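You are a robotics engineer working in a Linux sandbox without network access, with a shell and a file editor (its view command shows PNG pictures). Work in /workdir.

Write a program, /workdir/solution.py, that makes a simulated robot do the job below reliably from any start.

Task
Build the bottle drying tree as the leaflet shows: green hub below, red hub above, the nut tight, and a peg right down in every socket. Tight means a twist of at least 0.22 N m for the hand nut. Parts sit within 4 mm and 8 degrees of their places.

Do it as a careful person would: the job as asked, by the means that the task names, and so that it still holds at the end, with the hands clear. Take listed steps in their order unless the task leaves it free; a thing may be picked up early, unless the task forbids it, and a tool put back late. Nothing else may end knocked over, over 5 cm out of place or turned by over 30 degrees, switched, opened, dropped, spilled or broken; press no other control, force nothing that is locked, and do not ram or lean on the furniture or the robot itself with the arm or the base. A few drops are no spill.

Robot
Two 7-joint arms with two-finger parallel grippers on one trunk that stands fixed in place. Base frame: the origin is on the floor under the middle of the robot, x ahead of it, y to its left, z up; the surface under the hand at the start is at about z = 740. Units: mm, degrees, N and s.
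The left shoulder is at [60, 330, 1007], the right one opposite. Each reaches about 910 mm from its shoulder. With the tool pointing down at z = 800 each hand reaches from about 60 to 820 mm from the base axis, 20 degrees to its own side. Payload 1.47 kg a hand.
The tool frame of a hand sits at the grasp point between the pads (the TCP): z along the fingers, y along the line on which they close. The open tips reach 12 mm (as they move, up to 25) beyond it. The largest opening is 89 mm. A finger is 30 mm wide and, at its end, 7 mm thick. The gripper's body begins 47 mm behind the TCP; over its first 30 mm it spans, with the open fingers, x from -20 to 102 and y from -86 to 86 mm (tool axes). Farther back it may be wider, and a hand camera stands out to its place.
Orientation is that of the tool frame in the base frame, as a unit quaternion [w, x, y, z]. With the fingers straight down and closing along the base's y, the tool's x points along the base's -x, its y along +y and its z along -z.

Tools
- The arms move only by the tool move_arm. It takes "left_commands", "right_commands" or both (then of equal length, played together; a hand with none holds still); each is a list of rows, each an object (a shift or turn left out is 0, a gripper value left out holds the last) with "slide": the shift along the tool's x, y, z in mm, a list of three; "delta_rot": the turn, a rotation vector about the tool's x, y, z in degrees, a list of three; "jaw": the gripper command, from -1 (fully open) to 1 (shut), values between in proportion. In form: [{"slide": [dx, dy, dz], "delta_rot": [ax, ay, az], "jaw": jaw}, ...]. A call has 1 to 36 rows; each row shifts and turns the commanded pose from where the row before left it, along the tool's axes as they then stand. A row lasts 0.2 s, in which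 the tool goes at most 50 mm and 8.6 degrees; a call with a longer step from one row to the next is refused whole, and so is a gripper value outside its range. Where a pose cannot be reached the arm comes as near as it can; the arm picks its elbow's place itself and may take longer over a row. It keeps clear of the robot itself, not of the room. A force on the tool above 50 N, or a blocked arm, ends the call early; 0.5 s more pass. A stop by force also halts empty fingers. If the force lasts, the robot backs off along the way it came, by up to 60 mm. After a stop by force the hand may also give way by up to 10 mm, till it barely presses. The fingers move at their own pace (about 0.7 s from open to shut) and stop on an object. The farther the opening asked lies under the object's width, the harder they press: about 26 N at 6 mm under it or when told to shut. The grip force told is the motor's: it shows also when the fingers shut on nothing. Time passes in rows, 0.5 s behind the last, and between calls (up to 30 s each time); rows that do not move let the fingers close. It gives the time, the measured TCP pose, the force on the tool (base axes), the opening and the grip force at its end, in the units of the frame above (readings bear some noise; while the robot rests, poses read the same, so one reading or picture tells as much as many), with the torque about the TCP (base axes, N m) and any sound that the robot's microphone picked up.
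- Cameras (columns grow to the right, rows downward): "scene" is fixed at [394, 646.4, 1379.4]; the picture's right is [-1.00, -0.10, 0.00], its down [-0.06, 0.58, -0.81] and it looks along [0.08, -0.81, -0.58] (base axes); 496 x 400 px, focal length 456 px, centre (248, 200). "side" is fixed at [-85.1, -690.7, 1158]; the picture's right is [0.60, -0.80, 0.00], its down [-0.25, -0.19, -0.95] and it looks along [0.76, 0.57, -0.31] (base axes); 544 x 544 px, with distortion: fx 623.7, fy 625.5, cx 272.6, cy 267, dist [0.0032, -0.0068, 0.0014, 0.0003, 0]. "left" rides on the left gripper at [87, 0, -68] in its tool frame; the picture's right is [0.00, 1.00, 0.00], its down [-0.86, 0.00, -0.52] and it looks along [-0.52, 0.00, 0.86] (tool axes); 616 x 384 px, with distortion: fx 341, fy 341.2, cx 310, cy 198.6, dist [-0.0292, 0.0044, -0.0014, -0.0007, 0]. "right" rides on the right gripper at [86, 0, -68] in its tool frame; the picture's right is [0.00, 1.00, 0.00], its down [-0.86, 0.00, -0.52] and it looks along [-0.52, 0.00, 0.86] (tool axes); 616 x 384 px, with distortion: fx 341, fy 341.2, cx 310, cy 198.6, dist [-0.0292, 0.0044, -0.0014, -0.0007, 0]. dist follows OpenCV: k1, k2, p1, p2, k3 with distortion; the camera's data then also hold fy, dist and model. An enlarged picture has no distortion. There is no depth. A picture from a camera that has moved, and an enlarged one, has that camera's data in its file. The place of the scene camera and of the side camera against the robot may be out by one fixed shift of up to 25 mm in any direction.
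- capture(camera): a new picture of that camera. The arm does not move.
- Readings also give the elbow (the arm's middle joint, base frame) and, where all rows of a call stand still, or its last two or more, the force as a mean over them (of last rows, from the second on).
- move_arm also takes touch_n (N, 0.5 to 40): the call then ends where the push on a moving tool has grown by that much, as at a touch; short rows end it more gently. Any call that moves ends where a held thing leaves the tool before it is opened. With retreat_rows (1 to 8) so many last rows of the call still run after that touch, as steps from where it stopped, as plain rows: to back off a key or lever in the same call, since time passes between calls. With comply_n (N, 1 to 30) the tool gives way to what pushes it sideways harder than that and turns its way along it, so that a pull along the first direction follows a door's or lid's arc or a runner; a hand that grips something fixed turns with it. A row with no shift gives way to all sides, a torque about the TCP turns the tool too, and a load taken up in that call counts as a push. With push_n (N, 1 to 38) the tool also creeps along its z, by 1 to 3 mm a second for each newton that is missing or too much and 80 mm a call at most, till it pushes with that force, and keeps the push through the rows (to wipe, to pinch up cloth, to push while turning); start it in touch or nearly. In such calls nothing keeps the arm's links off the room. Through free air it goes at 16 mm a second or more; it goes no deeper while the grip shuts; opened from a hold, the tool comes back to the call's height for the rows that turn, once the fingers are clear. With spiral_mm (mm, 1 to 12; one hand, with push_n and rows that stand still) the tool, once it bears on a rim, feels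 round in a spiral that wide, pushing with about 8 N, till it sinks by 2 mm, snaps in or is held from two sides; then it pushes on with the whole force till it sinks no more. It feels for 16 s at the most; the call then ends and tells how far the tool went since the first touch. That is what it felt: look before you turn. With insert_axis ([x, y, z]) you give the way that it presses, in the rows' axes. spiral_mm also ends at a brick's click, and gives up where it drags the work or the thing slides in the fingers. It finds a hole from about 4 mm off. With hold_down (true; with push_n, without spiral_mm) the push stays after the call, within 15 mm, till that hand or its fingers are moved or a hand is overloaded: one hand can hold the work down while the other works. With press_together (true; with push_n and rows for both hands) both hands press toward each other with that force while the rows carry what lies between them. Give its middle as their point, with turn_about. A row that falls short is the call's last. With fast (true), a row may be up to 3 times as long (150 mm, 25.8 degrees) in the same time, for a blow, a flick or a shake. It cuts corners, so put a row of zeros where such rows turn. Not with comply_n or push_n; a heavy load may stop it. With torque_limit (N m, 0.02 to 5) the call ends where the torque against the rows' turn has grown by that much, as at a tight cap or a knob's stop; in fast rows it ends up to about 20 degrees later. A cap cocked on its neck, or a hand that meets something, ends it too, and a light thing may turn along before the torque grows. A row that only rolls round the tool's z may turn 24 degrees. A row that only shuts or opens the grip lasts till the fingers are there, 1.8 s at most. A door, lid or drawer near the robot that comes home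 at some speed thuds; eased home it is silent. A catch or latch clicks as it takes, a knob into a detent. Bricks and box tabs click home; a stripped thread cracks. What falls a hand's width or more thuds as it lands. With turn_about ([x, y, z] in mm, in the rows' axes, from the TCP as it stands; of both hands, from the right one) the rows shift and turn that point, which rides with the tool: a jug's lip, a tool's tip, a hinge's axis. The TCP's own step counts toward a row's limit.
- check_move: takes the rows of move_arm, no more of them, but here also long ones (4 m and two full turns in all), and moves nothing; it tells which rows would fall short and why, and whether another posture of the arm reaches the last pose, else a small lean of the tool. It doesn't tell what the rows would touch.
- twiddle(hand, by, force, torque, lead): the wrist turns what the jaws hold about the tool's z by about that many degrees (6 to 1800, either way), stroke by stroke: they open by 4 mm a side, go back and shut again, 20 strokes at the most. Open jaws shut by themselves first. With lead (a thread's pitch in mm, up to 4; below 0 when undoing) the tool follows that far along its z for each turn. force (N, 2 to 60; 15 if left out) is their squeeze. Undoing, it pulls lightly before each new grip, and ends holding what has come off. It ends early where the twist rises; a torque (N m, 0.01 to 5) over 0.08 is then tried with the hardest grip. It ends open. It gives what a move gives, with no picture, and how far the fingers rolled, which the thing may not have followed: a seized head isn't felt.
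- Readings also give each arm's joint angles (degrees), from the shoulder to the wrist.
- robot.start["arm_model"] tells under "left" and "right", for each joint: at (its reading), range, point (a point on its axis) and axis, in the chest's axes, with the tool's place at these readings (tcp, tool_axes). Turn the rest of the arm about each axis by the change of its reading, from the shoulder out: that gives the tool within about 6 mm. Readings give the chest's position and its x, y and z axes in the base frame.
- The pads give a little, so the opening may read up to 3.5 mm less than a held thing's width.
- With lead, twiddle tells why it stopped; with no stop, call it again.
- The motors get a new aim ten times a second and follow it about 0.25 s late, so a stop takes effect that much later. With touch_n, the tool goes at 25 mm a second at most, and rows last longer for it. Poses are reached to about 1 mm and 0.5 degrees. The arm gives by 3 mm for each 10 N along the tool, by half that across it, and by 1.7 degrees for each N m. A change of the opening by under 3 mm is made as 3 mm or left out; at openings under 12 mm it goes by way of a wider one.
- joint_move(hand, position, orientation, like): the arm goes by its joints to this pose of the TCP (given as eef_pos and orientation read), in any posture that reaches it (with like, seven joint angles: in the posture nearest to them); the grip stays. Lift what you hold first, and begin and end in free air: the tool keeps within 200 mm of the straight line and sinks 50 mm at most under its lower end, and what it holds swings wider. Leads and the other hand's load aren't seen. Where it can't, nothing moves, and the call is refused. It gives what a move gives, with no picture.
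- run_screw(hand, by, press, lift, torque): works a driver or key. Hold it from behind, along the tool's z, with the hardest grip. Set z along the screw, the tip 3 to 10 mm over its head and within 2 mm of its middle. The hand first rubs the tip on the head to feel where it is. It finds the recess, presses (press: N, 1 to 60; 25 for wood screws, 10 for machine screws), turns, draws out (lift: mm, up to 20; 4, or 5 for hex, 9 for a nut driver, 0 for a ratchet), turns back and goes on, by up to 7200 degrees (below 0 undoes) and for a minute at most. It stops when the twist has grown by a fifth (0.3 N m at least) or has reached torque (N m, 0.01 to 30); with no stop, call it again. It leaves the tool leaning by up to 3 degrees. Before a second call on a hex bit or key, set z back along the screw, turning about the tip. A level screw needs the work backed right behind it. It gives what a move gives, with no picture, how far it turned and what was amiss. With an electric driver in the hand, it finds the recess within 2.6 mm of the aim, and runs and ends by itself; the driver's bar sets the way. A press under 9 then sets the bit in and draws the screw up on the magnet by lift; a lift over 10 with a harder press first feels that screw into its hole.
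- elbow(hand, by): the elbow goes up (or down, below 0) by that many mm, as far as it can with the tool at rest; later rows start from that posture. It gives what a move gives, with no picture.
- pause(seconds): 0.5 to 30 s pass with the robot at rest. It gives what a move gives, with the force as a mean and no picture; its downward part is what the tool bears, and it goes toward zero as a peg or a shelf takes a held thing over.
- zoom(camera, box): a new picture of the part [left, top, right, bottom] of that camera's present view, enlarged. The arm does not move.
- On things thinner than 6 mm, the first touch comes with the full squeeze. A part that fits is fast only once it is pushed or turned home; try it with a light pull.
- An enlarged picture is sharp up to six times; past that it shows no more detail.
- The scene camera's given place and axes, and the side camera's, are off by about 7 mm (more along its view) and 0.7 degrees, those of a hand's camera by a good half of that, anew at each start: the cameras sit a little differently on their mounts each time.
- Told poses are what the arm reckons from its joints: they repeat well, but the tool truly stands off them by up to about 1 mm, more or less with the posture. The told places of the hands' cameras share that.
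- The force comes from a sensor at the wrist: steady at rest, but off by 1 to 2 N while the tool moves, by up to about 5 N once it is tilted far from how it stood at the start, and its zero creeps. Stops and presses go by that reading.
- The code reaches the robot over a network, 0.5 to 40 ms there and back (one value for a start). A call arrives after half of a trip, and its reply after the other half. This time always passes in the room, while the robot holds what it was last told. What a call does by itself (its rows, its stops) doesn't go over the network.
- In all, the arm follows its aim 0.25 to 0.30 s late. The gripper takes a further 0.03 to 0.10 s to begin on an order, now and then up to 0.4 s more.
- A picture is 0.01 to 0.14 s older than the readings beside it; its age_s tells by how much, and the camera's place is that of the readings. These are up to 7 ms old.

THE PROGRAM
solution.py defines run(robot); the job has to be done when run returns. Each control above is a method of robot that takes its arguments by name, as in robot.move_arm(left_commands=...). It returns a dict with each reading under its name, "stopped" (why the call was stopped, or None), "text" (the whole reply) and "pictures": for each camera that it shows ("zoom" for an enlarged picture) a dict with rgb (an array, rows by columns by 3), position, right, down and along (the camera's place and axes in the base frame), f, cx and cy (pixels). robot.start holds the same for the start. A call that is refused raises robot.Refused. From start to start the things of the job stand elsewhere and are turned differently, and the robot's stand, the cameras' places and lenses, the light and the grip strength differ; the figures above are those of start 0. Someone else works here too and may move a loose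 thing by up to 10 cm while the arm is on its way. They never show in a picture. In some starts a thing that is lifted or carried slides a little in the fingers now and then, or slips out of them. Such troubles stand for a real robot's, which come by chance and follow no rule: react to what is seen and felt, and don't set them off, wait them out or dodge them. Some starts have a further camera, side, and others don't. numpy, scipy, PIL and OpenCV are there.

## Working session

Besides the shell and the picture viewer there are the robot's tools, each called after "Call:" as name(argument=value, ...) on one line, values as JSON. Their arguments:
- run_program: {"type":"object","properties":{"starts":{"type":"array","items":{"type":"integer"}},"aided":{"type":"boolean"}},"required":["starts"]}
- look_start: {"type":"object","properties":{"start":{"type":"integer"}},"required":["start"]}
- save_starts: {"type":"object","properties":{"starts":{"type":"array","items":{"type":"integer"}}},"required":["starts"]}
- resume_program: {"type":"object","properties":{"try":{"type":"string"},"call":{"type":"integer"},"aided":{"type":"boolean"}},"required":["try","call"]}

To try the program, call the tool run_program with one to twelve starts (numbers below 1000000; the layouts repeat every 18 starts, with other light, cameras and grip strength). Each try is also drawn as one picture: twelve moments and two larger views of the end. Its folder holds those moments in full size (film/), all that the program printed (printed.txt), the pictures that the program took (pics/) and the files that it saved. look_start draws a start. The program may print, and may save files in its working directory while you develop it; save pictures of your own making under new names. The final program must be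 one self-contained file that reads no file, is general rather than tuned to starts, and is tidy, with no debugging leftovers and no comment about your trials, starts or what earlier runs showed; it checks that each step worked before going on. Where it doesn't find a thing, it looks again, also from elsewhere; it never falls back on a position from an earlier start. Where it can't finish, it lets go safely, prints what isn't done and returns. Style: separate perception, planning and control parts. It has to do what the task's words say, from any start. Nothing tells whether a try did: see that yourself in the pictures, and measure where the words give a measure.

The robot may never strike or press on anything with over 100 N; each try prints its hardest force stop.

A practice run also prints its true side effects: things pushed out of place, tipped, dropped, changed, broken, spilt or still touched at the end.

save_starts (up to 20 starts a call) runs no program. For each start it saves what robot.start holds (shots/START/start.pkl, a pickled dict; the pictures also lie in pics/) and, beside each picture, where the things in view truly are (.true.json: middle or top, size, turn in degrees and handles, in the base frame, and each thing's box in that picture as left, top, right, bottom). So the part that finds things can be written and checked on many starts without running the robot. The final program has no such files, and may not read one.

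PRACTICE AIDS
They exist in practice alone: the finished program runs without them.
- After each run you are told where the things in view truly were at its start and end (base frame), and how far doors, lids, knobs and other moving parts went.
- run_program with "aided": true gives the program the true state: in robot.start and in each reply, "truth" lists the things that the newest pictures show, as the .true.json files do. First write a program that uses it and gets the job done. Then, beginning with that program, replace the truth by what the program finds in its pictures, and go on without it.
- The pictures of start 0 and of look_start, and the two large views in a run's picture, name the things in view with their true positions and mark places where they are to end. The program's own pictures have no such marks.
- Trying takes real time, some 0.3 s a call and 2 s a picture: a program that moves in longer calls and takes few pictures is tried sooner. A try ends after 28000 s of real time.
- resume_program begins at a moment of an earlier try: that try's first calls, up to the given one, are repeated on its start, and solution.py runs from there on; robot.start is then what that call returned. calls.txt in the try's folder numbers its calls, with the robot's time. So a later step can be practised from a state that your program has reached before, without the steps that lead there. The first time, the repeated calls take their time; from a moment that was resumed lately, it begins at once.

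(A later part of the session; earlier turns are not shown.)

View /tmp/m.png

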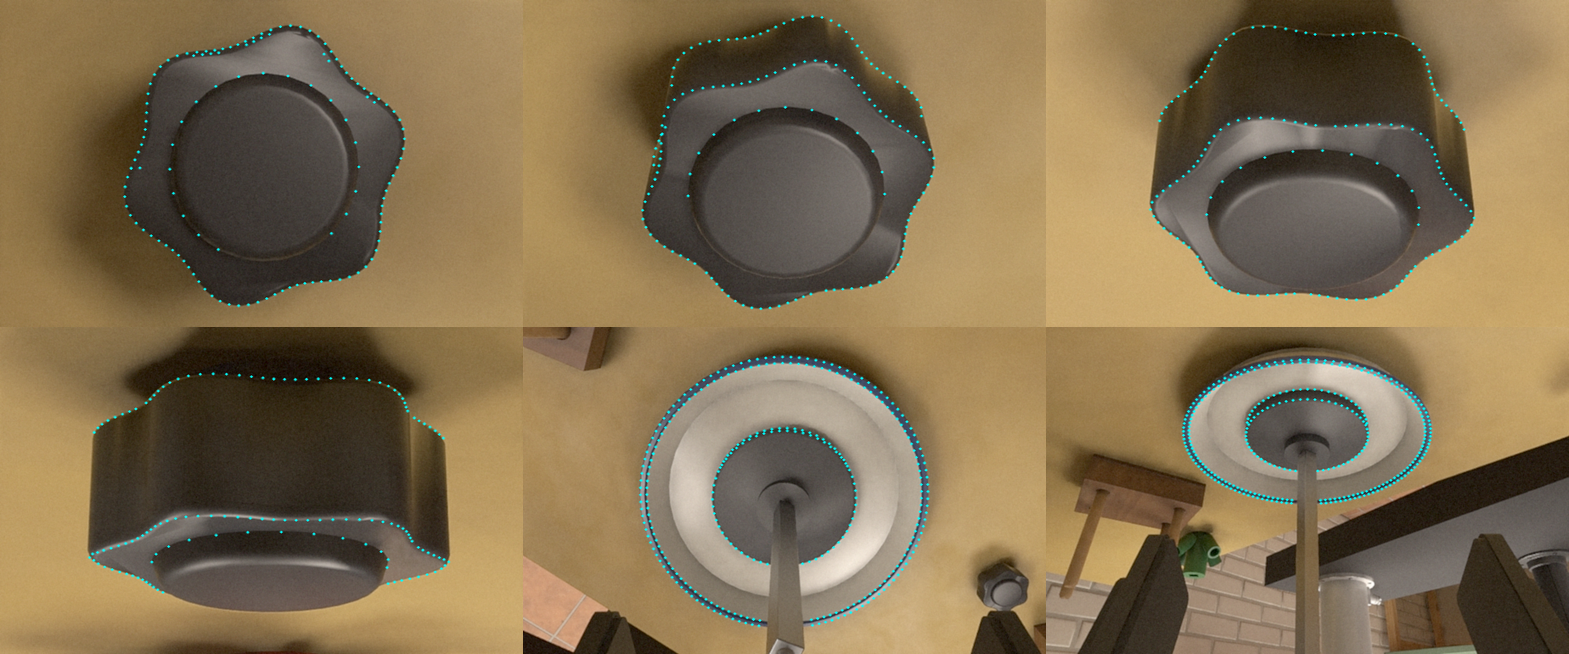

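```bash
cd /workdir && wc -l src/*.py && cat src/00_head.py src/10_parts.py src/20_fit.py
```

```text
  204 src/00_head.py
  183 src/10_parts.py
  160 src/20_fit.py
  131 src/30_find.py
   48 src/35_bench.py
  194 src/40_plan.py
   97 src/45_errands.py
  155 src/50_control.py
   68 src/55_crew.py
  151 src/60_scout.py
  124 src/70_hands.py
   93 src/80_task.py
 1608 total
"""Builds the bottle drying tree: green hub, spacer, red hub, hand nut, then the eight pegs.

Units are mm, degrees and N. Poses are 4 x 4 matrices, in the base frame unless named otherwise.
"""
import itertools
import math
from dataclasses import dataclass, field

import cv2
import numpy as np
from scipy.optimize import least_squares, linear_sum_assignment
from scipy.spatial.transform import Rotation

# ======================================================================================
# Geometry
# ======================================================================================

X, Y, Z = np.eye(3)


def unit(v):
    v = np.asarray(v, float)
    return v / np.maximum(np.linalg.norm(v, axis=-1, keepdims=True), 1e-12)


def length(v):
    return np.linalg.norm(v, axis=-1)


def frame(axes=np.eye(3), origin=(0, 0, 0)):
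    """Pose(s) from rotation matrices and origins."""
    axes, origin = np.asarray(axes, float), np.asarray(origin, float)
    pose = np.zeros(np.broadcast_shapes(axes.shape[:-2], origin.shape[:-1]) + (4, 4))
    pose[..., :3, :3], pose[..., :3, 3], pose[..., 3, 3] = axes, origin, 1
    return pose


def shift(v):
    return frame(origin=v)


def turn(vector):
    """Pose(s) that turn by rotation vectors."""
    return frame(Rotation.from_rotvec(np.asarray(vector, float), degrees=True).as_matrix())


def spin(axis, angle):
    return turn(np.multiply.outer(angle, axis))


def turn_of(pose):
    return Rotation.from_matrix(pose[..., :3, :3]).as_rotvec(degrees=True)


def nudge(six):
    """Pose from a shift and a rotation vector."""
    return shift(six[:3]) @ turn(six[3:])


def inverse(pose):
    back = np.swapaxes(pose[..., :3, :3], -1, -2)
    return frame(back, -(back @ pose[..., :3, 3, None])[..., 0])


def rotate(pose, vectors):
    return np.asarray(vectors, float) @ np.swapaxes(pose[..., :3, :3], -1, -2)


def place(pose, points):
    origin = pose[..., :3, 3]
    return rotate(pose, points) + (origin if np.ndim(points) == 1 else origin[..., None, :])


def frame_along(axis, origin=(0, 0, 0)):
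    """A pose whose z is the axis and whose y is level."""
    z = unit(axis)
    y = unit(np.cross(Z, z)) if abs(z[2]) < 0.9999 else unit(np.cross(z, X))
    return frame(np.array([np.cross(y, z), y, z]).T, origin)


def upright(x, y, z, yaw=0.0):
    return shift([x, y, z]) @ spin(Z, yaw)


def yaw_of(pose):
    return math.degrees(math.atan2(pose[1, 0], pose[0, 0]))


def angle_between(a, b):
    return np.degrees(np.arccos(np.clip(np.sum(unit(a) * unit(b), -1), -1, 1)))


def wrap(angle, period=360.0):
    return (angle + period / 2) % period - period / 2


def grid(*values):
    """All combinations of the values, one flat array for each argument."""
    return [g.ravel() for g in np.meshgrid(*values, indexing="ij")]


def circle(radius, z=0.0, count=48):
    a = np.linspace(0, 2 * np.pi, count, endpoint=False)
    return np.c_[radius * np.cos(a), radius * np.sin(a), np.full(count, z)]


class Rod:
    """A solid cylinder along the z of its pose."""

    def __init__(self, radius, low, high, pose=np.eye(4)):
        self.radius, self.low, self.high, self.pose = radius, low, high, pose

    def hides(self, points, eye, grow):
        back = inverse(self.pose)
        p = place(back, points)
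        d = place(back, eye) - p + 1e-9
        a, b = np.sum(d[:, :2] ** 2, 1), np.sum(p[:, :2] * d[:, :2], 1)
        root = b * b - a * (np.sum(p[:, :2] ** 2, 1) - (self.radius + grow) ** 2)
        half = np.sqrt(np.maximum(root, 0))
        ends = (np.array([[self.low - grow], [self.high + grow]]) - p[:, 2]) / d[:, 2]
        enter = np.maximum(np.maximum((-b - half) / a, ends.min(0)), 0)
        leave = np.minimum(np.minimum((-b + half) / a, ends.max(0)), 1)
        return (root > 0) & (enter < leave)

    def sides(self, eye, count):
        """Points and directions of the two lines that bound the rod as seen from the eye."""
        e = place(inverse(self.pose), eye)
        spread = math.acos(min(1.0, self.radius / max(length(e[:2]), 1e-6)))
        a, z = grid(math.atan2(e[1], e[0]) + np.array([-spread, spread]),
                    np.linspace(self.low + 1, self.high - 1, count))
        points = np.c_[self.radius * np.cos(a), self.radius * np.sin(a), z]
        return place(self.pose, points), np.tile(self.pose[:3, 2], (len(a), 1))


class Box:
    """A solid box between two corners."""

    def __init__(self, low, high):
        self.low, self.high = np.minimum(low, high) * 1.0, np.maximum(low, high) * 1.0

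    def hides(self, points, eye, grow):
        d = eye - points + 1e-9
        a, b = (self.low - grow - points) / d, (self.high + grow - points) / d
        return np.maximum(np.minimum(a, b).max(1), 0) < np.minimum(np.maximum(a, b).min(1), 1)

    def corners(self):
        return np.transpose(grid(*np.transpose([self.low, self.high])))


class Shape:
    """The edges that a thing shows in a picture, and the solids that hide edges.

    A rounded edge is given by the core of its rounding, with a bulge from there to its surface.
    """

    def __init__(self):
        self.points, self.directions, self.bulges = np.zeros((3, 0, 3))
        self.solids, self.outlined = [], []

    def edge(self, points, directions, bulges=0.0):
        self.points = np.vstack([self.points, points])
        self.bulges = np.vstack([self.bulges, np.broadcast_to(bulges, points.shape)])
        self.directions = np.vstack([self.directions, unit(np.broadcast_to(directions, points.shape))])

    def line(self, a, b, count):
        self.edge(np.linspace(a, b, count + 2)[1:-1], np.subtract(b, a))

    def curve(self, points, bulges=0.0):
        self.edge(points, np.roll(points, -1, 0) - np.roll(points, 1, 0), bulges)

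    def ring(self, radius, z, count=48, pose=np.eye(4)):
        self.curve(place(pose, circle(radius, z, count)))

    def rectangle(self, half_x, half_y, z, count):
        corners = [(half_x, half_y, z), (-half_x, half_y, z), (-half_x, -half_y, z), (half_x, -half_y, z)]
        for i in range(4):
            self.line(corners[i - 1], corners[i], count)

    def rod(self, radius, low, high, count=16, pose=np.eye(4)):
        self.solids.append(Rod(radius, low, high, pose))
        if count:
            self.outlined.append((self.solids[-1], count))

    def box(self, half_x, half_y, low, high, upright_count, top_count):
        self.solids.append(Box([-half_x, -half_y, low], [half_x, half_y, high]))
        self.rectangle(half_x, half_y, high, top_count)
        for x, y in zip(*grid([-half_x, half_x], [-half_y, half_y])):
            self.line((x, y, low), (x, y, high), upright_count)

    def outline(self, eye):
        """Points and directions of all edges, for an eye given in the shape's own frame."""
        across, radii = unit(np.cross(self.directions, eye - self.points)), length(self.bulges)[:, None]
        reach = np.sum(across * self.bulges, 1, keepdims=True)
        points = self.points + self.bulges + across * (np.clip(math.sqrt(2) * reach, -radii, radii) - reach)
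        pieces = [(points, self.directions)] + [rod.sides(eye, n) for rod, n in self.outlined]
        return np.vstack([p for p, _ in pieces]), np.vstack([d for _, d in pieces])

    def hides(self, points, eye, grow):
        hidden = np.zeros(len(points), bool)
        for solid in self.solids:
            hidden |= solid.hides(points, eye, grow)
        return hidden


# ======================================================================================
# The parts and the hand. A part's frame sits in the middle of its underside, z up.
# ======================================================================================

TABLE_Z = 740.0
COLLAR_Z, SHOULDER_Z, STUD_Z = 34.0, 192.5, 207.0
HUB_HEIGHT, SPACER_HEIGHT, NUT_HEIGHT, PEG_LENGTH = 60.0, 40.0, 23.0, 120.0
HALF_BORE, HALF_POST, THREAD_PITCH = 6.35, 5.85, 1.25
SOCKET_DEPTH, HOLE_DEPTH = 27.0, 25.0
BLOCK_HOLES = [shift([x, y, 5.0]) for x, y in zip(*grid([-25.0, 25.0], [-40.0, 40.0]))]
SEAT_Z = {"green hub": COLLAR_Z, "spacer": COLLAR_Z + HUB_HEIGHT,
          "red hub": COLLAR_Z + HUB_HEIGHT + SPACER_HEIGHT, "nut": COLLAR_Z + 2 * HUB_HEIGHT + SPACER_HEIGHT}


@dataclass(eq=False)
class Kind:
    """What is known of a kind of part.

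    balls (x, y, z, radius) stand for it in collision checks; period is the least turn that leaves it
    looking the same; patch is the colour, radius and height of the patch that it makes seen from above.
    """
    name: str
    shape: Shape
    balls: np.ndarray
    period: float = 360.0
    width: float = 0.0
    height: float = 0.0
    patch: tuple = ()
    mouths: list = field(default_factory=list)


def balls_at(centres, radius):
    return np.c_[np.atleast_2d(centres), np.full(len(np.atleast_2d(centres)), radius)]


def column(radius, low, high, count, pose=np.eye(4)):
    return balls_at(place(pose, np.outer(np.linspace(low, high, count), Z)), radius)


def make_hub(colour, first_socket):
    mouths = [spin(Z, first_socket + 90 * i) @ shift([37.5, 0, 34.5]) @ spin(Y, 42.0) for i in range(4)]
    shape, balls = Shape(), [column(16, 8, 52, 4)]
    shape.rod(16, 0, HUB_HEIGHT)
    shape.ring(16, HUB_HEIGHT)
    shape.ring(16, 0)
    shape.rectangle(HALF_BORE, HALF_BORE, HUB_HEIGHT, 8)
    for mouth in mouths:
        shape.rod(9.75, -30, 0, 10, mouth)
        shape.rod(9.75, -36, -29, 0, mouth)
        shape.ring(9.75, 0, 24, mouth)
        shape.ring(7.5, 0, 20, mouth)
        balls += [column(10, -22, -8, 3, mouth), balls_at(place(mouth, circle(7.5, -2.5, 6)), 3.5)]
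    return Kind(f"{colour} hub", shape, np.vstack(balls), 90, 32.0, HUB_HEIGHT, (colour, 32, 30), mouths)


def make_spacer():
    shape = Shape()
    shape.rod(15, 0, SPACER_HEIGHT, 20)
    shape.ring(15, 0)
    shape.ring(15, SPACER_HEIGHT)
    shape.rectangle(HALF_BORE, HALF_BORE, SPACER_HEIGHT, 10)
    return Kind("spacer", shape, column(15.5, 8, 32, 3), 90, 30.0, SPACER_HEIGHT, ("white", 17, 20))


def make_nut():
    shape = Shape()
    lobes = 18.15 + 1.57 * np.cos(6 * np.linspace(0, 2 * np.pi, 96, endpoint=False))
    shape.curve(circle(lobes, 20.2, 96))
    shape.curve(circle(lobes, 7.4, 96))
    shape.ring(12.05, NUT_HEIGHT, 24)
    shape.rod(16.3, 7.4, 20.2, 0)
    shape.rod(11, 0, 22.5, 0)
    for i in range(6):
        shape.rod(4, 7.4, 20.2, 0, spin(Z, 60 * i) @ shift([15.5, 0, 0]))
    return Kind("nut", shape, balls_at(circle(8, 12, 6), 12), 60, 39.0, NUT_HEIGHT, ("black", 18, 14))


def make_peg():
    shape = Shape()
    shape.rod(5.6, 3.3, PEG_LENGTH - 3.3, 40)
    for end, inward in ((0, 3.3), (PEG_LENGTH, -3.3)):
        shape.ring(3.9, end, 24)
        shape.ring(5.6, end + inward, 24)
    return Kind("peg", shape, column(6, 5, PEG_LENGTH - 5, 12), 360, 11.2, PEG_LENGTH)


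def make_block():
    shape = Shape()
    shape.box(45, 60, 0, 30, 6, 24)
    shape.rectangle(45, 60, 0, 12)
    for hole in BLOCK_HOLES:
        shape.ring(6.7, HOLE_DEPTH, 12, hole)
    centres = np.transpose(grid(np.linspace(-32, 32, 4), np.linspace(-47, 47, 5), [16]))
    return Kind("block", shape, balls_at(centres, 18), 180, 90.0, 30.0, ("wood", 56, 20))


def make_post():
    """Its frame is on the shoulder between the square shank and the threaded stud."""
    shape, stud = Shape(), STUD_Z - SHOULDER_Z
    shape.box(HALF_POST, HALF_POST, COLLAR_Z - SHOULDER_Z, 0, 70, 8)
    shape.rod(4, 0, stud - 2, 8)
    shape.ring(3, stud, 16)
    return Kind("post", shape, np.vstack([column(8.5, -14, -4, 2), column(4.5, 3.5, stud - 4, 2)]), 90, 12.0)


def make_dish():
    shape = Shape()
    shape.ring(104.5, 29.8, 120)
    shape.ring(100.4, 27.9, 120)
    shape.ring(54.6, 21.6, 60)
    balls = [balls_at(circle(100, 24, 44), 8), balls_at(circle(42, 10, 12), 14), column(20, 16, 16, 1),
             column(8.5, 40, 170, 18)]
    return Kind("dish", shape, np.vstack(balls), 90, 210.0, STUD_Z, ("grey", 102, 26))


LEAFLET_WIDTH, LEAFLET_TOP = 420.0, np.array([139.0, 0, 265.0])


def make_leaflet():
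    """Its frame is in the middle of its foot edge; it leans back along x."""
    across, up = grid(np.linspace(-0.5, 0.5, 15), np.linspace(0, 1, 12))
    sheet = np.outer(across, LEAFLET_WIDTH * Y) + np.outer(up, LEAFLET_TOP)
    shape, corner = Shape(), LEAFLET_WIDTH / 2 * Y
    shape.line(-corner + 2 * Z, corner + 2 * Z, 40)
    for side in (-corner, corner):
        shape.line(side, side + LEAFLET_TOP, 30)
    return Kind("leaflet", shape, balls_at(sheet + [10, 0, -7], 25))


GREEN_HUB, RED_HUB = make_hub("green", 45), make_hub("red", 0)
SPACER, NUT, PEG, BLOCK = make_spacer(), make_nut(), make_peg(), make_block()
DISH, POST, LEAFLET = make_dish(), make_post(), make_leaflet()
COMES_WITH = {DISH: [(POST, shift(SHOULDER_Z * Z))], BLOCK: [(PEG, hole) for hole in BLOCK_HOLES]}


class Thing:
    """A part, and where it is believed to be: in the base frame, or riding on a holder."""

    def __init__(self, kind, local, holder=None):
        self.kind, self.local, self.holder = kind, local, holder

    @property
    def pose(self):
        return self.local if self.holder is None else self.holder.pose @ self.local

    def put(self, pose, holder=None):
        self.local, self.holder = (pose if holder is None else inverse(holder.pose) @ pose), holder

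    def balls(self, pose=None):
        return np.c_[place(self.pose if pose is None else pose, self.kind.balls[:, :3]), self.kind.balls[:, 3]]


FULL_OPENING = 89.0
FINGERS_DOWN = frame(np.diag([-1.0, 1.0, -1.0]))


def tip_reach(opening):
    """How far the finger tips stand out beyond the TCP."""
    return math.sqrt(53 ** 2 - (opening / 2 - 10) ** 2) - 28


def finger_boxes(opening):
    """Pad, back and knuckle of the finger on the tool's +y side."""
    gap, tip = opening / 2, tip_reach(opening)
    return [Box([-15, gap, tip - 41], [15, gap + 7, tip]), Box([-8.5, gap, tip - 41], [8.5, gap + 14, tip - 10]),
            Box([-14, gap + 1, -47], [14, gap + 17, tip - 38])]


def hand_boxes(opening):
    """The hand's +y half; all but the finger are padded."""
    body = [([-7, opening / 2, -90], [7, 57 + 0.34 * opening, tip_reach(opening) - 52]),
            ([-23, 0, -80], [32, 52, -47]), ([-38, 0, -185], [38, 56, -80]), ([-57, 0, -120], [-33, 17, -84]),
            ([74, 0, -101], [110, 14, -66]), ([35, 0, -130], [85, 6, -88])]
    return finger_boxes(opening) + [Box(np.subtract(low, 2), np.add(high, 2)) for low, high in body]


def fingers_shape(opening):
    shape = Shape()
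    for box in finger_boxes(opening):
        shape.solids += [box, Box(box.low * [1, -1, 1], box.high * [1, -1, 1])]
    return shape


# ======================================================================================
# Perception: pictures, and fitting the edges of a shape to them
# ======================================================================================


class View:
    """A picture without lens distortion, and the pose of its camera."""

    def __init__(self, picture, correction=np.eye(4)):
        self.f, self.centre = float(picture["f"]), np.array([picture["cx"], picture["cy"]], float)
        self.rgb = np.asarray(picture["rgb"], np.uint8)
        self.size = np.array(self.rgb.shape[1::-1])
        if picture.get("dist") is not None:
            ideal = np.array([[self.f, 0, self.centre[0]], [0, self.f, self.centre[1]], [0, 0, 1]])
            lens = ideal.copy()
            lens[1, 1] = picture.get("fy", self.f)
            maps = cv2.initUndistortRectifyMap(lens, np.asarray(picture["dist"], float), None, ideal,
                                               tuple(self.size.tolist()), cv2.CV_32FC1)
            self.rgb = cv2.remap(self.rgb, *maps, cv2.INTER_LINEAR, borderMode=cv2.BORDER_REPLICATE)
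        axes = np.array([picture["right"], picture["down"], picture["along"]]).T
        self.told = frame(Rotation.from_matrix(axes).as_matrix(), picture["position"])
        self.pose = self.told @ correction
        self.blockers = []

    def project(self, points, pose=None):
        """Pixels and depths of points; pose stands in for the camera's own."""
        local = place(inverse(self.pose if pose is None else pose), points)
        depth = np.maximum(local[..., 2], 1.0)
        return self.f * local[..., :2] / depth[..., None] + self.centre, depth

    def contains(self, pixels, margin=0.0):
        return np.all((pixels >= margin) & (pixels <= self.size - 1 - margin), -1)

    def at_depth(self, pixel, depth):
        return place(self.pose, np.r_[(pixel - self.centre) / self.f, 1.0] * depth)

    def on_level(self, pixel, z):
        """Where the ray through the pixel meets the level z."""
        drop = self.at_depth(pixel, 1.0)[2] - self.pose[2, 3]
        return self.at_depth(pixel, (z - self.pose[2, 3]) / min(drop, -1e-3))

    def blocked(self, points, grow):
        """Which points lie behind one of the blockers, these grown by so many mm."""
        hidden = np.zeros(len(points), bool)
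        for shape, pose in self.blockers:
            hidden |= shape.hides(place(inverse(pose), points), place(inverse(pose), self.pose[:3, 3]), grow)
        return hidden

    def edges_of(self, shape, pose, margin=0.5):
        """The shape's edge points in sight, margin mm inside the picture: points, pixels, normals, px per mm."""
        eye = place(inverse(pose), self.pose[:3, 3])
        points, directions = shape.outline(eye)
        pixels, depth = self.project(place(pose, points))
        along = self.project(place(pose, points + 0.1 * directions))[0] - pixels
        scale = self.f / np.median(depth)
        seen = self.contains(pixels, margin * scale) & ~shape.hides(points, eye, -0.05)
        seen &= length(along) > 0.012 * self.f / depth
        seen &= ~self.blocked(place(pose, points), 0.8)
        normals = unit(along[:, ::-1] * [1, -1])
        return points[seen], pixels[seen], normals[seen], scale

    def contrast(self, pixels, normals, reach, steps=24):
        """How strongly the colour changes along each normal, out to reach px on either side."""
        step = max(0.5, reach / steps)
        image = cv2.GaussianBlur(self.rgb.astype(np.float32), (0, 0), max(0.8, 0.7 * step))
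        offsets = np.arange(-math.ceil(reach / step) - 2, math.ceil(reach / step) + 3) * step
        spots = pixels[:, None] + offsets[None, :, None] * normals[:, None]
        sideways = (normals[:, ::-1] * [1, -1])[:, None]
        colours = np.mean([cv2.remap(image, (spots + k * sideways).astype(np.float32), None, cv2.INTER_CUBIC,
                                     borderMode=cv2.BORDER_REPLICATE) for k in (-3, -1.5, 0, 1.5, 3)], 0)
        change = length(colours[:, 2:] - colours[:, :-2]) / (2 * step) * max(1.0, 0.6 * step)
        return offsets[1:-1], change / (length(colours).mean(1, keepdims=True) + 40)


FAINT_EDGE, CLEAR_EDGE = 0.008, 0.02
GOOD_SUPPORT = 0.55


def edge_candidates(view, pixels, normals, reach):
    """Offsets (px) and strengths (0 to 1) of the colour edges along each normal."""
    offsets, contrast = view.contrast(pixels, normals, reach)
    before, here, after = contrast[:, :-2], contrast[:, 1:-1], contrast[:, 2:]
    peak = (here > before) & (here >= after) & (here > FAINT_EDGE) & (here > 0.2 * here.max(1, keepdims=True))
    between = 0.5 * (before - after) / np.minimum(before - 2 * here + after, -1e-9)
    places = offsets[1:-1] + np.clip(between, -1, 1) * (offsets[1] - offsets[0])
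    return places, peak * here ** 2 / (here ** 2 + CLEAR_EDGE ** 2)


def fit_shape(views, shape, guess, slack, reach=3.0, pivot=np.eye(4)):
    """Moves the shape from the guess until its edges lie on those in the views.

    slack tells how far it may plausibly shift along and turn about the axes of pivot (a pose in
    the shape's frame); reach is how far off (mm) the guess may be. Gives the pose and its support:
    the share of the shape's edges that the views bear out.
    """
    slack, change, support = np.asarray(slack, float), np.zeros(6), 0.0

    def pose_at(six):
        return guess @ pivot @ nudge(six) @ inverse(pivot)

    def clues(view, reach):
        points, pixels, normals, scale = view.edges_of(shape, pose_at(change))
        if len(points) < 12:
            return None
        span = max(reach * scale, 3.0)
        moved = [view.project(place(pose_at(change + d), points))[0] for d in 0.01 * np.eye(6)]
        slopes = np.sum((moved - pixels) * normals, 2).T / 0.01
        return (slopes, span, max(1.0, 0.25 * scale)) + edge_candidates(view, pixels, normals, span)

    reaches = [reach, reach]
    while reaches[-1] > 0.6:
        reaches.append(reaches[-1] / 2)
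    for reach in reaches:
        evidence, start = list(filter(None, (clues(view, reach) for view in views))), change
        if not evidence:
            return guess, 0.0
        for narrowing in (0.8, 0.6, 0.45, 0.35, 0.3, 0.3):
            stiffness, pull, found = np.diag(slack ** -2), -change / slack ** 2, []
            for slopes, span, tolerance, places, strengths in evidence:
                gaps, width = places - (slopes @ (change - start))[:, None], narrowing * span
                belief = strengths * np.exp(-0.5 * (gaps / width) ** 2)
                best = np.arange(len(gaps)), belief.argmax(1)
                weighted = slopes.T * belief[best] / (3 * width) ** 2
                stiffness, pull = stiffness + weighted @ slopes, pull + weighted @ gaps[best]
                found.append((belief[best] > 0) & (np.abs(gaps[best]) < tolerance))
            change, support = change + np.linalg.solve(stiffness, pull), np.concatenate(found).mean()
    return pose_at(change), support


def search_shape(view, shape, guesses, reach, grain=1.0):
    """Slides the outline of each guess over the picture, up to reach mm in steps of grain mm.

    Gives each guess's best score, and the pixel at which its origin then lies.
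    """
    outlines = [view.edges_of(shape, guess, -reach) for guess in guesses]
    shrink = min(1.0, 1 / (grain * outlines[0][3]))
    image = cv2.resize(view.rgb.astype(np.float32), None, fx=shrink, fy=shrink, interpolation=cv2.INTER_AREA)
    image = cv2.GaussianBlur(image, (0, 0), 0.7)
    across, down = (cv2.Sobel(image, cv2.CV_32F, *order) / 8 for order in ((1, 0), (0, 1)))
    change = np.array([length(math.cos(a) * across + math.sin(a) * down) for a in np.arange(12) * np.pi / 12])
    strongest = change.max(0) + 1e-6
    contrast = strongest / (length(image) + 40)
    evidence = (change / strongest) ** 8 * contrast ** 2 / (contrast ** 2 + CLEAR_EDGE ** 2)
    steps = math.ceil(reach * outlines[0][3] * shrink)
    pad = 2 * steps + 2
    evidence = np.pad(evidence, ((0, 0), (pad, pad), (pad, pad)), constant_values=0.2)
    windows = np.lib.stride_tricks.sliding_window_view(evidence, (2 * steps + 1,) * 2, (1, 2))
    scores, origins = np.zeros(len(guesses)), view.project(np.asarray(guesses)[:, :3, 3])[0]
    for i, (_, pixels, normals, _) in enumerate(outlines):
        if len(pixels) >= 12:
            corner = np.rint((pixels + 0.5) * shrink - 0.5).astype(int) + pad - steps
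            corner = np.clip(corner, 0, np.array(windows.shape[2:0:-1]) - 1)
            slant = np.rint(np.arctan2(normals[:, 1], normals[:, 0]) * 12 / np.pi).astype(int) % 12
            total = windows[slant, corner[:, 1], corner[:, 0]].mean(0)
            row, col = np.unravel_index(total.argmax(), total.shape)
            scores[i] = total[row, col]
            origins[i] += (np.array([col, row]) - steps) / shrink
    return scores, origins
```

```bash
cd /workdir && cat src/30_find.py src/35_bench.py src/40_plan.py
```

```text
# ======================================================================================
# Perception: finding things by their colour, and telling how they stand
# ======================================================================================

CELL = 4.0
FIELD = np.stack(np.meshgrid(np.arange(150, 1300, CELL), np.arange(-900, 900, CELL), indexing="ij"), -1)


def sort_colours(rgb):
    """Masks of the colours that matter. They are judged against the table's, which cancels light and cast."""
    colour = cv2.GaussianBlur(rgb.astype(np.float32), (0, 0), 1.0) + 6
    green = colour[..., 1]
    red, blue = np.log(colour[..., 0] / green), np.log(colour[..., 2] / green)
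    yellowest = blue <= np.percentile(blue, 25)
    red, blue = red - np.median(red[yellowest]), blue - np.median(blue[yellowest])
    table = ((np.abs(red) < 0.1) & (blue < 0.2)).astype(np.float32)
    light = np.log(green * (cv2.blur(table, (121, 121)) + 0.01)
                   / (cv2.blur(green * table, (121, 121)) + 0.01 * np.median(green[yellowest])))
    grey = (blue > 0.28) & (np.abs(red + 0.16) < 0.2)
    return {"table": table, "green": red < -0.4, "red": red > 0.5, "grey": grey, "white": grey & (light > -0.3),
            "black": grey & (light < -0.55), "wood": (red > 0.05) & (red < 0.3) & (blue > 0.05) & (blue < 0.33)}


def offsets_within(radius):
    steps = np.arange(-(radius // CELL), radius // CELL + 1) * CELL
    return np.stack(np.meshgrid(steps, steps, indexing="ij"), -1)


def share_under(layer, stencil):
    return cv2.filter2D(layer, -1, (stencil / stencil.sum()).astype(np.float32), borderType=cv2.BORDER_CONSTANT)


class Chart:
    """A wide view, sorted by colour and laid out over the table as if seen from above."""

    def __init__(self, view):
        self.view, self.masks = view, sort_colours(view.rgb)

    def layer(self, colour, height=0.0):
        """Which cells of FIELD show the colour at that height over the table, and which are in sight."""
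        points = np.dstack([FIELD, np.full(FIELD.shape[:2], TABLE_Z + height)])
        pixels = self.view.project(points)[0]
        seen = self.view.contains(pixels, 2)
        seen[seen] = ~self.view.blocked(points[seen], 3.0)
        shown = cv2.remap(self.masks[colour].astype(np.float32), pixels.astype(np.float32), None, cv2.INTER_LINEAR)
        return shown * seen, seen.astype(np.float32)

    def spots(self, kind):
        """Places where a patch of the kind's colour and size lies on the table, the likeliest first."""
        colour, radius, height = kind.patch
        (shown, seen), table = self.layer(colour, height), self.layer("table", height)[0]
        away = length(offsets_within(radius + 32))
        inside, around = away <= radius, (away > radius + 10) & (away <= radius + 32)
        in_sight = share_under(seen, around) + 1e-3
        score = share_under(shown, inside) + share_under(0.4 * (table - seen) - shown, around) / in_sight
        score *= (share_under(seen, inside) > 0.9) & (in_sight > 0.6)
        found = []
        while score.max() > 0.35 and len(found) < 3:
            best = FIELD[np.unravel_index(score.argmax(), score.shape)]
            near = length(FIELD - best) < 2 * radius
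            found.append(np.r_[FIELD[near & (score > score.max() - 0.05)].mean(0), TABLE_Z])
            score[near] = 0
        return found


def merged_layer(charts, colour):
    shown, seen = np.sum([chart.layer(colour) for chart in charts], 0)
    return shown / np.maximum(seen, 1)


def table_outline(charts):
    """Corners of the smallest convex patch that holds all that was seen of the table."""
    bare = cv2.morphologyEx((merged_layer(charts, "table") > 0.45).astype(np.uint8), cv2.MORPH_OPEN, np.ones((11, 11)))
    return cv2.convexHull(FIELD[bare > 0].astype(np.float32))


def wall_behind(outline):
    """The upright plane (normal, offset) through the table's far edge."""
    toward_robot = rotate(spin(Z, wrap(cv2.minAreaRect(outline)[2], 90)), -X)
    return toward_robot, (outline[:, 0] @ toward_robot[:2]).min()


def find_leaflet(charts):
    """The leaflet's pose, from the long straight edge where white meets the table; None if it does not show."""
    white, table = merged_layer(charts, "white"), merged_layer(charts, "table")
    offsets, best_score, guess = offsets_within(LEAFLET_WIDTH / 2 + 70), 0.2, None
    for yaw in np.arange(-60, 60, 2.0):
        back, across = np.moveaxis(offsets @ spin(Z, yaw)[:2, :2], -1, 0)
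        inside = (np.abs(back - 10) < 10) & (np.abs(across) < LEAFLET_WIDTH / 2)
        before = (np.abs(back + 10) < 10) & (np.abs(across) < LEAFLET_WIDTH / 2)
        score = share_under(white, inside) * share_under(table, before)
        for side in (-1, 1):
            beside = (np.abs(back - 20) < 20) & (np.abs(side * across - LEAFLET_WIDTH / 2 - 30) < 30)
            score *= np.clip(2 * share_under(table, beside), 0.5, 1)
        if score.max() > best_score:
            best_score, guess = score.max(), upright(*FIELD[np.unravel_index(score.argmax(), score.shape)], TABLE_Z, yaw)
    if guess is None:
        return None
    return fit_shape([chart.view for chart in charts], LEAFLET.shape, guess, [8, 20, 2, 0.1, 0.1, 2], 15)[0]


def recognise(view, shape, guesses, slack, reach, grain=1.0):
    """The best fit that starts from one of the guesses, shifted level by up to reach mm, and its support."""
    scores, pixels = search_shape(view, shape, guesses, reach, grain)
    fits = [fit_shape([view], shape, frame(guesses[i, :3, :3], view.on_level(pixels[i], guesses[i, 2, 3])), slack,
                      2.5 * grain) for i in np.argsort(-scores)[:3]]
    return max(fits, key=lambda fit: fit[1])


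def yawed(pose, period, step=7.5):
    """The pose turned about the upright through its origin, in steps over one period."""
    return shift(pose[:3, 3]) @ spin(Z, np.arange(-period / 2, period / 2, step)) @ frame(pose[:3, :3])


def solve_mount(sightings):
    """How a camera sits off its told place, from sightings (told camera pose, hub in the camera's frame).

    Gives the correction, and by how much (mm) the sightings still disagree.
    """
    told, seen = np.swapaxes(sightings, 0, 1)
    seen, first = seen @ shift(40 * Z), told[0] @ seen[0]

    def misfit(values):
        misses = inverse(upright(*values[6:]) @ shift(40 * Z)) @ told @ nudge(values[:6]) @ seen
        return np.r_[misses[:, :3, 3].ravel() / 0.4, turn_of(misses).ravel() / 0.3,
                     values[:6] / [4, 4, 4, 0.5, 0.5, 0.5], (values[8] - TABLE_Z) / 0.5]

    solution = least_squares(misfit, np.r_[np.zeros(6), first[:3, 3], yaw_of(first)], loss="soft_l1", f_scale=2.0)
    return nudge(solution.x[:6]), 0.4 * np.abs(solution.fun[:3 * len(told)]).max()


class Bench:
    """What is believed of the table and of the things on it."""

    def __init__(self):
        self.things, self.outline = [], None

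    def planes(self):
        """Until the table has been looked over, all up to above the tallest part counts as taken."""
        return [(Z, TABLE_Z + 225)] if self.outline is None else [(Z, TABLE_Z), wall_behind(self.outline)]

    def all(self, kind):
        return [thing for thing in self.things if thing.kind is kind]

    def one(self, kind):
        return next(iter(self.all(kind)), None)

    def riding_on(self, holder):
        return [thing for thing in self.things if thing.holder is holder]

    def loose(self, kind):
        return [thing for thing in self.all(kind) if thing.holder in [None] + self.all(BLOCK)]

    def forget(self, thing):
        for rider in self.riding_on(thing):
            self.forget(rider)
        self.things.remove(thing)

    def balls(self, without=()):
        return np.vstack([thing.balls() for thing in self.things if thing not in without] + [np.zeros((0, 4))])

    def inset(self, spot):
        """How far the spot lies inside the table's edge; below 0 also behind the leaflet's foot."""
        inset = cv2.pointPolygonTest(self.outline, tuple(map(float, spot[:2])), True)
        for leaflet in self.all(LEAFLET):
            back, across, _ = place(inverse(leaflet.pose), spot)
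            inset = min(inset, max(-back, abs(across) - LEAFLET_WIDTH / 2))
        return inset

    def free_spots(self, without):
        """Places on the table with room all round, nearest to the robot's middle first."""
        spots = np.transpose(grid(np.arange(300, 700, 40.0), np.arange(-400, 440, 40.0), [TABLE_Z]))
        balls = self.balls(without)
        balls[:, 2] = TABLE_Z
        room = np.minimum(distances(spots, balls), [self.inset(spot) for spot in spots])
        order = np.argsort(length(spots[:, :2] - [420, 0]) - 3 * np.minimum(room, 80))
        return spots[order][room[order] > 50]


# ======================================================================================
# Planning: postures, clearances, routes and paths
# ======================================================================================

EASY_POSTURE = np.array([0, -20, 0, 120, 0, 80, 0.0])


class Kinematics:
    """One arm's joints; every method works on many postures at once."""

    def __init__(self, model, chest):
        self.at = np.array(model["at"], float)
        self.points, self.axes = place(chest, model["point"]), unit(rotate(chest, model["axis"]))
        self.tool = chest @ frame(Rotation.from_matrix(np.transpose(model["tool_axes"])).as_matrix(), model["tcp"])
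        low, high = np.transpose(model["range"])
        self.low = np.maximum(low + 12, [-140, -100, -130, 28, -150, -70, -180])
        self.high = np.minimum(high - 12, [140, 100, 130, 162, 150, 135, 180])
        self.shoulder = self.points[0]

    def forward(self, joints):
        """Tool poses, and a point on and the direction of each joint's axis."""
        angles = np.radians(np.atleast_2d(joints) - self.at)[..., None, None]
        axes, origin = np.tile(np.eye(3), (len(angles), 1, 1)), np.zeros((len(angles), 3))
        points, directions = [], []
        for i in range(7):
            points.append(axes @ self.points[i] + origin)
            directions.append(axes @ self.axes[i])
            cross = np.cross(np.eye(3), self.axes[i])
            axes = axes @ (np.eye(3) + np.sin(angles[:, i]) * cross + (1 - np.cos(angles[:, i])) * (cross @ cross))
            origin = points[-1] - axes @ self.points[i]
        return frame(axes, origin) @ self.tool, np.stack(points, 1), np.stack(directions, 1)

    def slopes(self, joints):
        tools, points, directions = self.forward(joints)
        return tools, np.concatenate([np.cross(directions, tools[:, None, :3, 3] - points) / 300, directions], 2)

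    def solve(self, targets, joints, rounds=30):
        """Postures near the given ones that reach the targets, and which of them do."""
        joints, active = np.array(joints, float), np.arange(len(targets))
        for _ in range(rounds):
            tools, slopes = self.slopes(joints[active])
            error = np.c_[(targets[active, :3, 3] - tools[:, :3, 3]) / 300,
                          np.radians(turn_of(targets[active] @ inverse(tools)))]
            short = np.abs(error).max(1) > 1e-3
            active, error, slopes = active[short], error[short], slopes[short]
            if not len(active):
                break
            stiffness = np.swapaxes(slopes, 1, 2) @ slopes + 2e-3 * np.eye(6)
            step = np.degrees(slopes @ np.linalg.solve(stiffness, error[..., None]))[..., 0]
            joints[active] += step * np.minimum(1, 20 / (np.abs(step[:, :6]).max(1, keepdims=True) + 1e-9))
            joints[:, :6] = np.clip(joints[:, :6], self.low[:6], self.high[:6])
        return joints, ~np.isin(np.arange(len(targets)), active)

    def first_guess(self, targets, swivel):
        wrists = place(targets, [0, 0, -250.0]) - self.shoulder
        joints = np.tile(EASY_POSTURE, (len(targets), 1))
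        joints[:, 0] = np.sign(self.axes[0, 2]) * np.degrees(np.arctan2(wrists[:, 1], wrists[:, 0])) - swivel
        joints[:, 1:3] = 10, swivel
        tools, _, directions = self.forward(joints)
        rest = inverse(tools) @ targets
        roll = np.degrees(np.arctan2(rest[:, 1, 0] - rest[:, 0, 1], rest[:, 0, 0] + rest[:, 1, 1]))
        joints[:, 6] = roll * np.sign(np.sum(directions[:, 6] * tools[:, :3, 2], 1))
        return joints

    def strain(self, joints):
        """Grows toward joint limits, a stretched arm and a twisted posture."""
        room = np.minimum(joints - self.low, self.high - joints)
        weakest = np.linalg.svd(self.slopes(joints)[1], compute_uv=False)[:, -1]
        return (np.sum(np.maximum(0, 1 - room / 25) ** 2, 1) + 2 * np.maximum(0, 1 - weakest / 0.25) ** 2
                + (joints[:, 2] / 120) ** 2 + (joints[:, 4] / 150) ** 2 + np.where(room.min(1) < 0, np.inf, 0))

    def link_balls(self, joints):
        """Centres of balls along the arm, from the flange to the shoulder, and their radii."""
        tools, points, directions = self.forward(joints)
        wrist, elbow = points[:, 4], points[:, 3]
        forearm = directions[:, 4] * np.sum((elbow - wrist) * directions[:, 4], 1, keepdims=True)
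        centres = [place(tools, [0, 0, -200.0]), place(tools, [0, 0, -255.0]), wrist, wrist + 0.2 * forearm,
                   wrist + 0.4 * forearm, wrist + 0.6 * forearm, (wrist + 0.6 * forearm + elbow) / 2, elbow,
                   (2 * elbow + points[:, 0]) / 3, (elbow + 2 * points[:, 0]) / 3]
        return tools, np.stack(centres, 1), np.array([50, 55, 65, 60, 55, 60, 75, 80, 70, 70.0])


def distances(points, balls):
    """Distances from points (any leading shape) to the nearest of the balls."""
    if not len(balls):
        return np.full(points.shape[:-1], np.inf)
    flat, centres = points.reshape(-1, 3), balls[:, :3]
    squares = np.sum(flat ** 2, 1)[:, None] - 2 * flat @ centres.T + np.sum(centres ** 2, 1)
    return (np.sqrt(np.maximum(squares, 0)) - balls[:, 3]).min(1).reshape(points.shape[:-1])


class Obstacles:
    """What an arm has to keep clear of: balls, planes (normal, offset) and its own foot."""

    def __init__(self, balls, planes=(), foot=np.zeros((0, 4))):
        self.balls, self.planes, self.foot = balls, list(planes), foot

    def above_planes(self, points):
        heights = [points @ normal - offset for normal, offset in self.planes]
        return np.min(heights + [np.full(points.shape[:-1], np.inf)], 0)

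    def ball_clearance(self, centres, radii):
        return (np.minimum(distances(centres, self.balls), self.above_planes(centres)) - radii).min(-1)

    def hand_clearance(self, tools, opening):
        """The hand's distance from everything at each tool pose; it is exact up to 50 mm."""
        boxes, balls = hand_boxes(opening), np.vstack([self.balls, self.foot])
        corners = np.vstack([box.corners() * [1, side, 1] for box in boxes for side in (1, -1)])
        clearance = np.minimum(self.above_planes(place(tools, corners)).min(1), 50.0)
        local = place(inverse(tools), balls[:, :3])
        local[..., 1] = np.abs(local[..., 1])
        outside = np.maximum(corners.min(0) - local, local - corners.max(0)).max(2) - balls[:, 3]
        which, near = np.nonzero(outside < 50)
        local = local[which, near]
        gaps = [length(np.maximum(0, np.maximum(box.low - local, local - box.high))) for box in boxes]
        np.minimum.at(clearance, which, np.min(gaps, 0) - balls[near, 3])
        return clearance

    def clearance(self, kinematics, joints, opening, load=None):
        """Clearance of arm, hand and load (balls in the tool's frame) in each posture."""
        tools, centres, radii = kinematics.link_balls(joints)
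        hand = place(tools, [[0, 0, 0], [90, 0, -85], [0, 0, -100.0]])
        folded = length(hand[:, :, None] - centres[:, None, 4:]).min((1, 2)) - 110
        gaps = [self.hand_clearance(tools, opening), self.ball_clearance(centres, radii + 10), folded,
                (distances(centres[:, :4], self.foot) - radii[:4]).min(1)]
        if load is not None:
            carried = place(tools, load[:, :3])
            gaps += [self.ball_clearance(carried, load[:, 3]), (distances(carried, self.foot) - load[:, 3]).min(1)]
        return np.min(gaps, 0)


def rate_routes(kinematics, routes, opening, obstacles, load=None, margin=1.5):
    """Costs of routes (any array of lists of tool poses) and the posture in which to enter each.

    A route is entered from free air at its first pose, with the load; its last pose is the tightest.
    """
    costs, entries = np.full(routes.shape[:-3], np.inf), np.zeros(routes.shape[:-3] + (7,))
    routes = routes.reshape((-1,) + routes.shape[-3:])
    chosen = np.flatnonzero(length(place(routes, [0, 0, -250.0]) - kinematics.shoulder).max(1) < 735)
    chosen = chosen[obstacles.hand_clearance(routes[chosen, -1], opening) > margin]
    if not len(chosen):
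        return costs, entries
    joints = np.vstack([kinematics.first_guess(routes[chosen, -1], swivel) for swivel in (0, -55, 55)])
    chosen = np.tile(chosen, 3)
    worst = np.zeros(len(chosen))
    for stop in reversed(range(routes.shape[1])):
        joints, reached = kinematics.solve(routes[chosen, stop], joints)
        if stop == routes.shape[1] - 1:
            joints[:, 6] = wrap(joints[:, 6])
        clearance = obstacles.clearance(kinematics, joints, opening, None if stop else load)
        worst = np.maximum(worst, kinematics.strain(joints) + 1.5 * np.maximum(0, 1 - clearance / 15) ** 2)
        keep = reached & np.isfinite(worst) & (clearance > (margin if stop else 6))
        chosen, joints, worst = chosen[keep], joints[keep], worst[keep]
        if not len(chosen):
            break
    for i in np.argsort(-worst):
        costs.flat[chosen[i]], entries.reshape(-1, 7)[chosen[i]] = worst[i], joints[i]
    return costs, entries


def joint_paths(kinematics, start, goal, opening, obstacles, load=None):
    """Yields lists of postures that lead from start to goal through free air, short ones first."""
    ends = np.array([start, goal])
    end_points = kinematics.forward(ends)[0][:, :3, 3]
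    end_gaps = obstacles.clearance(kinematics, ends, opening, load)

    def clear(joints):
        away = length(kinematics.forward(joints)[0][:, None, :3, 3] - end_points)
        needed = np.minimum(30, (np.minimum(end_gaps, 20) - 3 + 0.12 * away).min(1))
        return obstacles.clearance(kinematics, joints, opening, load) >= needed

    def free(a, b):
        steps = np.linspace(a, b, 5 + int(np.abs((b - a) * [1, 1, 1, 1, 0.7, 0.7, 0.3]).sum() / 3))
        return clear(steps[2::5]).all() and clear(steps).all()

    if free(start, goal):
        yield [goal]
    random = np.random.default_rng(0)
    for count in (1, 2, 2):
        share = np.sort(random.uniform(-0.2, 1.2, (80, count, 1)).clip(0, 1), 1)
        vias = start + share * (goal - start) + random.normal(0, 12, (80, count, 7)) * random.random((80, 1, 1))
        vias = vias.reshape(-1, 7)
        raised = kinematics.forward(vias)[0]
        inward = (kinematics.shoulder + [330, 0, 0] - raised[:, :3, 3]) * [1, 1, 0]
        raised[:, :3, 3] += inward * random.uniform(0, 0.5, (len(vias), 1))
        raised[:, 2, 3] += random.uniform(20, np.maximum(60, TABLE_Z + 420 - raised[:, 2, 3]))
        vias = np.clip(kinematics.solve(raised, vias, 10)[0], kinematics.low, kinematics.high)
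        vias = vias.reshape(80, count, 7)[clear(vias).reshape(80, count).all(1)]
        paths = [[start, *via, goal] for via in vias]
        for path in sorted(paths, key=lambda p: length(np.diff(p, axis=0)).sum())[:40]:
            if all(free(a, b) for a, b in zip(path, path[1:])):
                yield path[1:]
```

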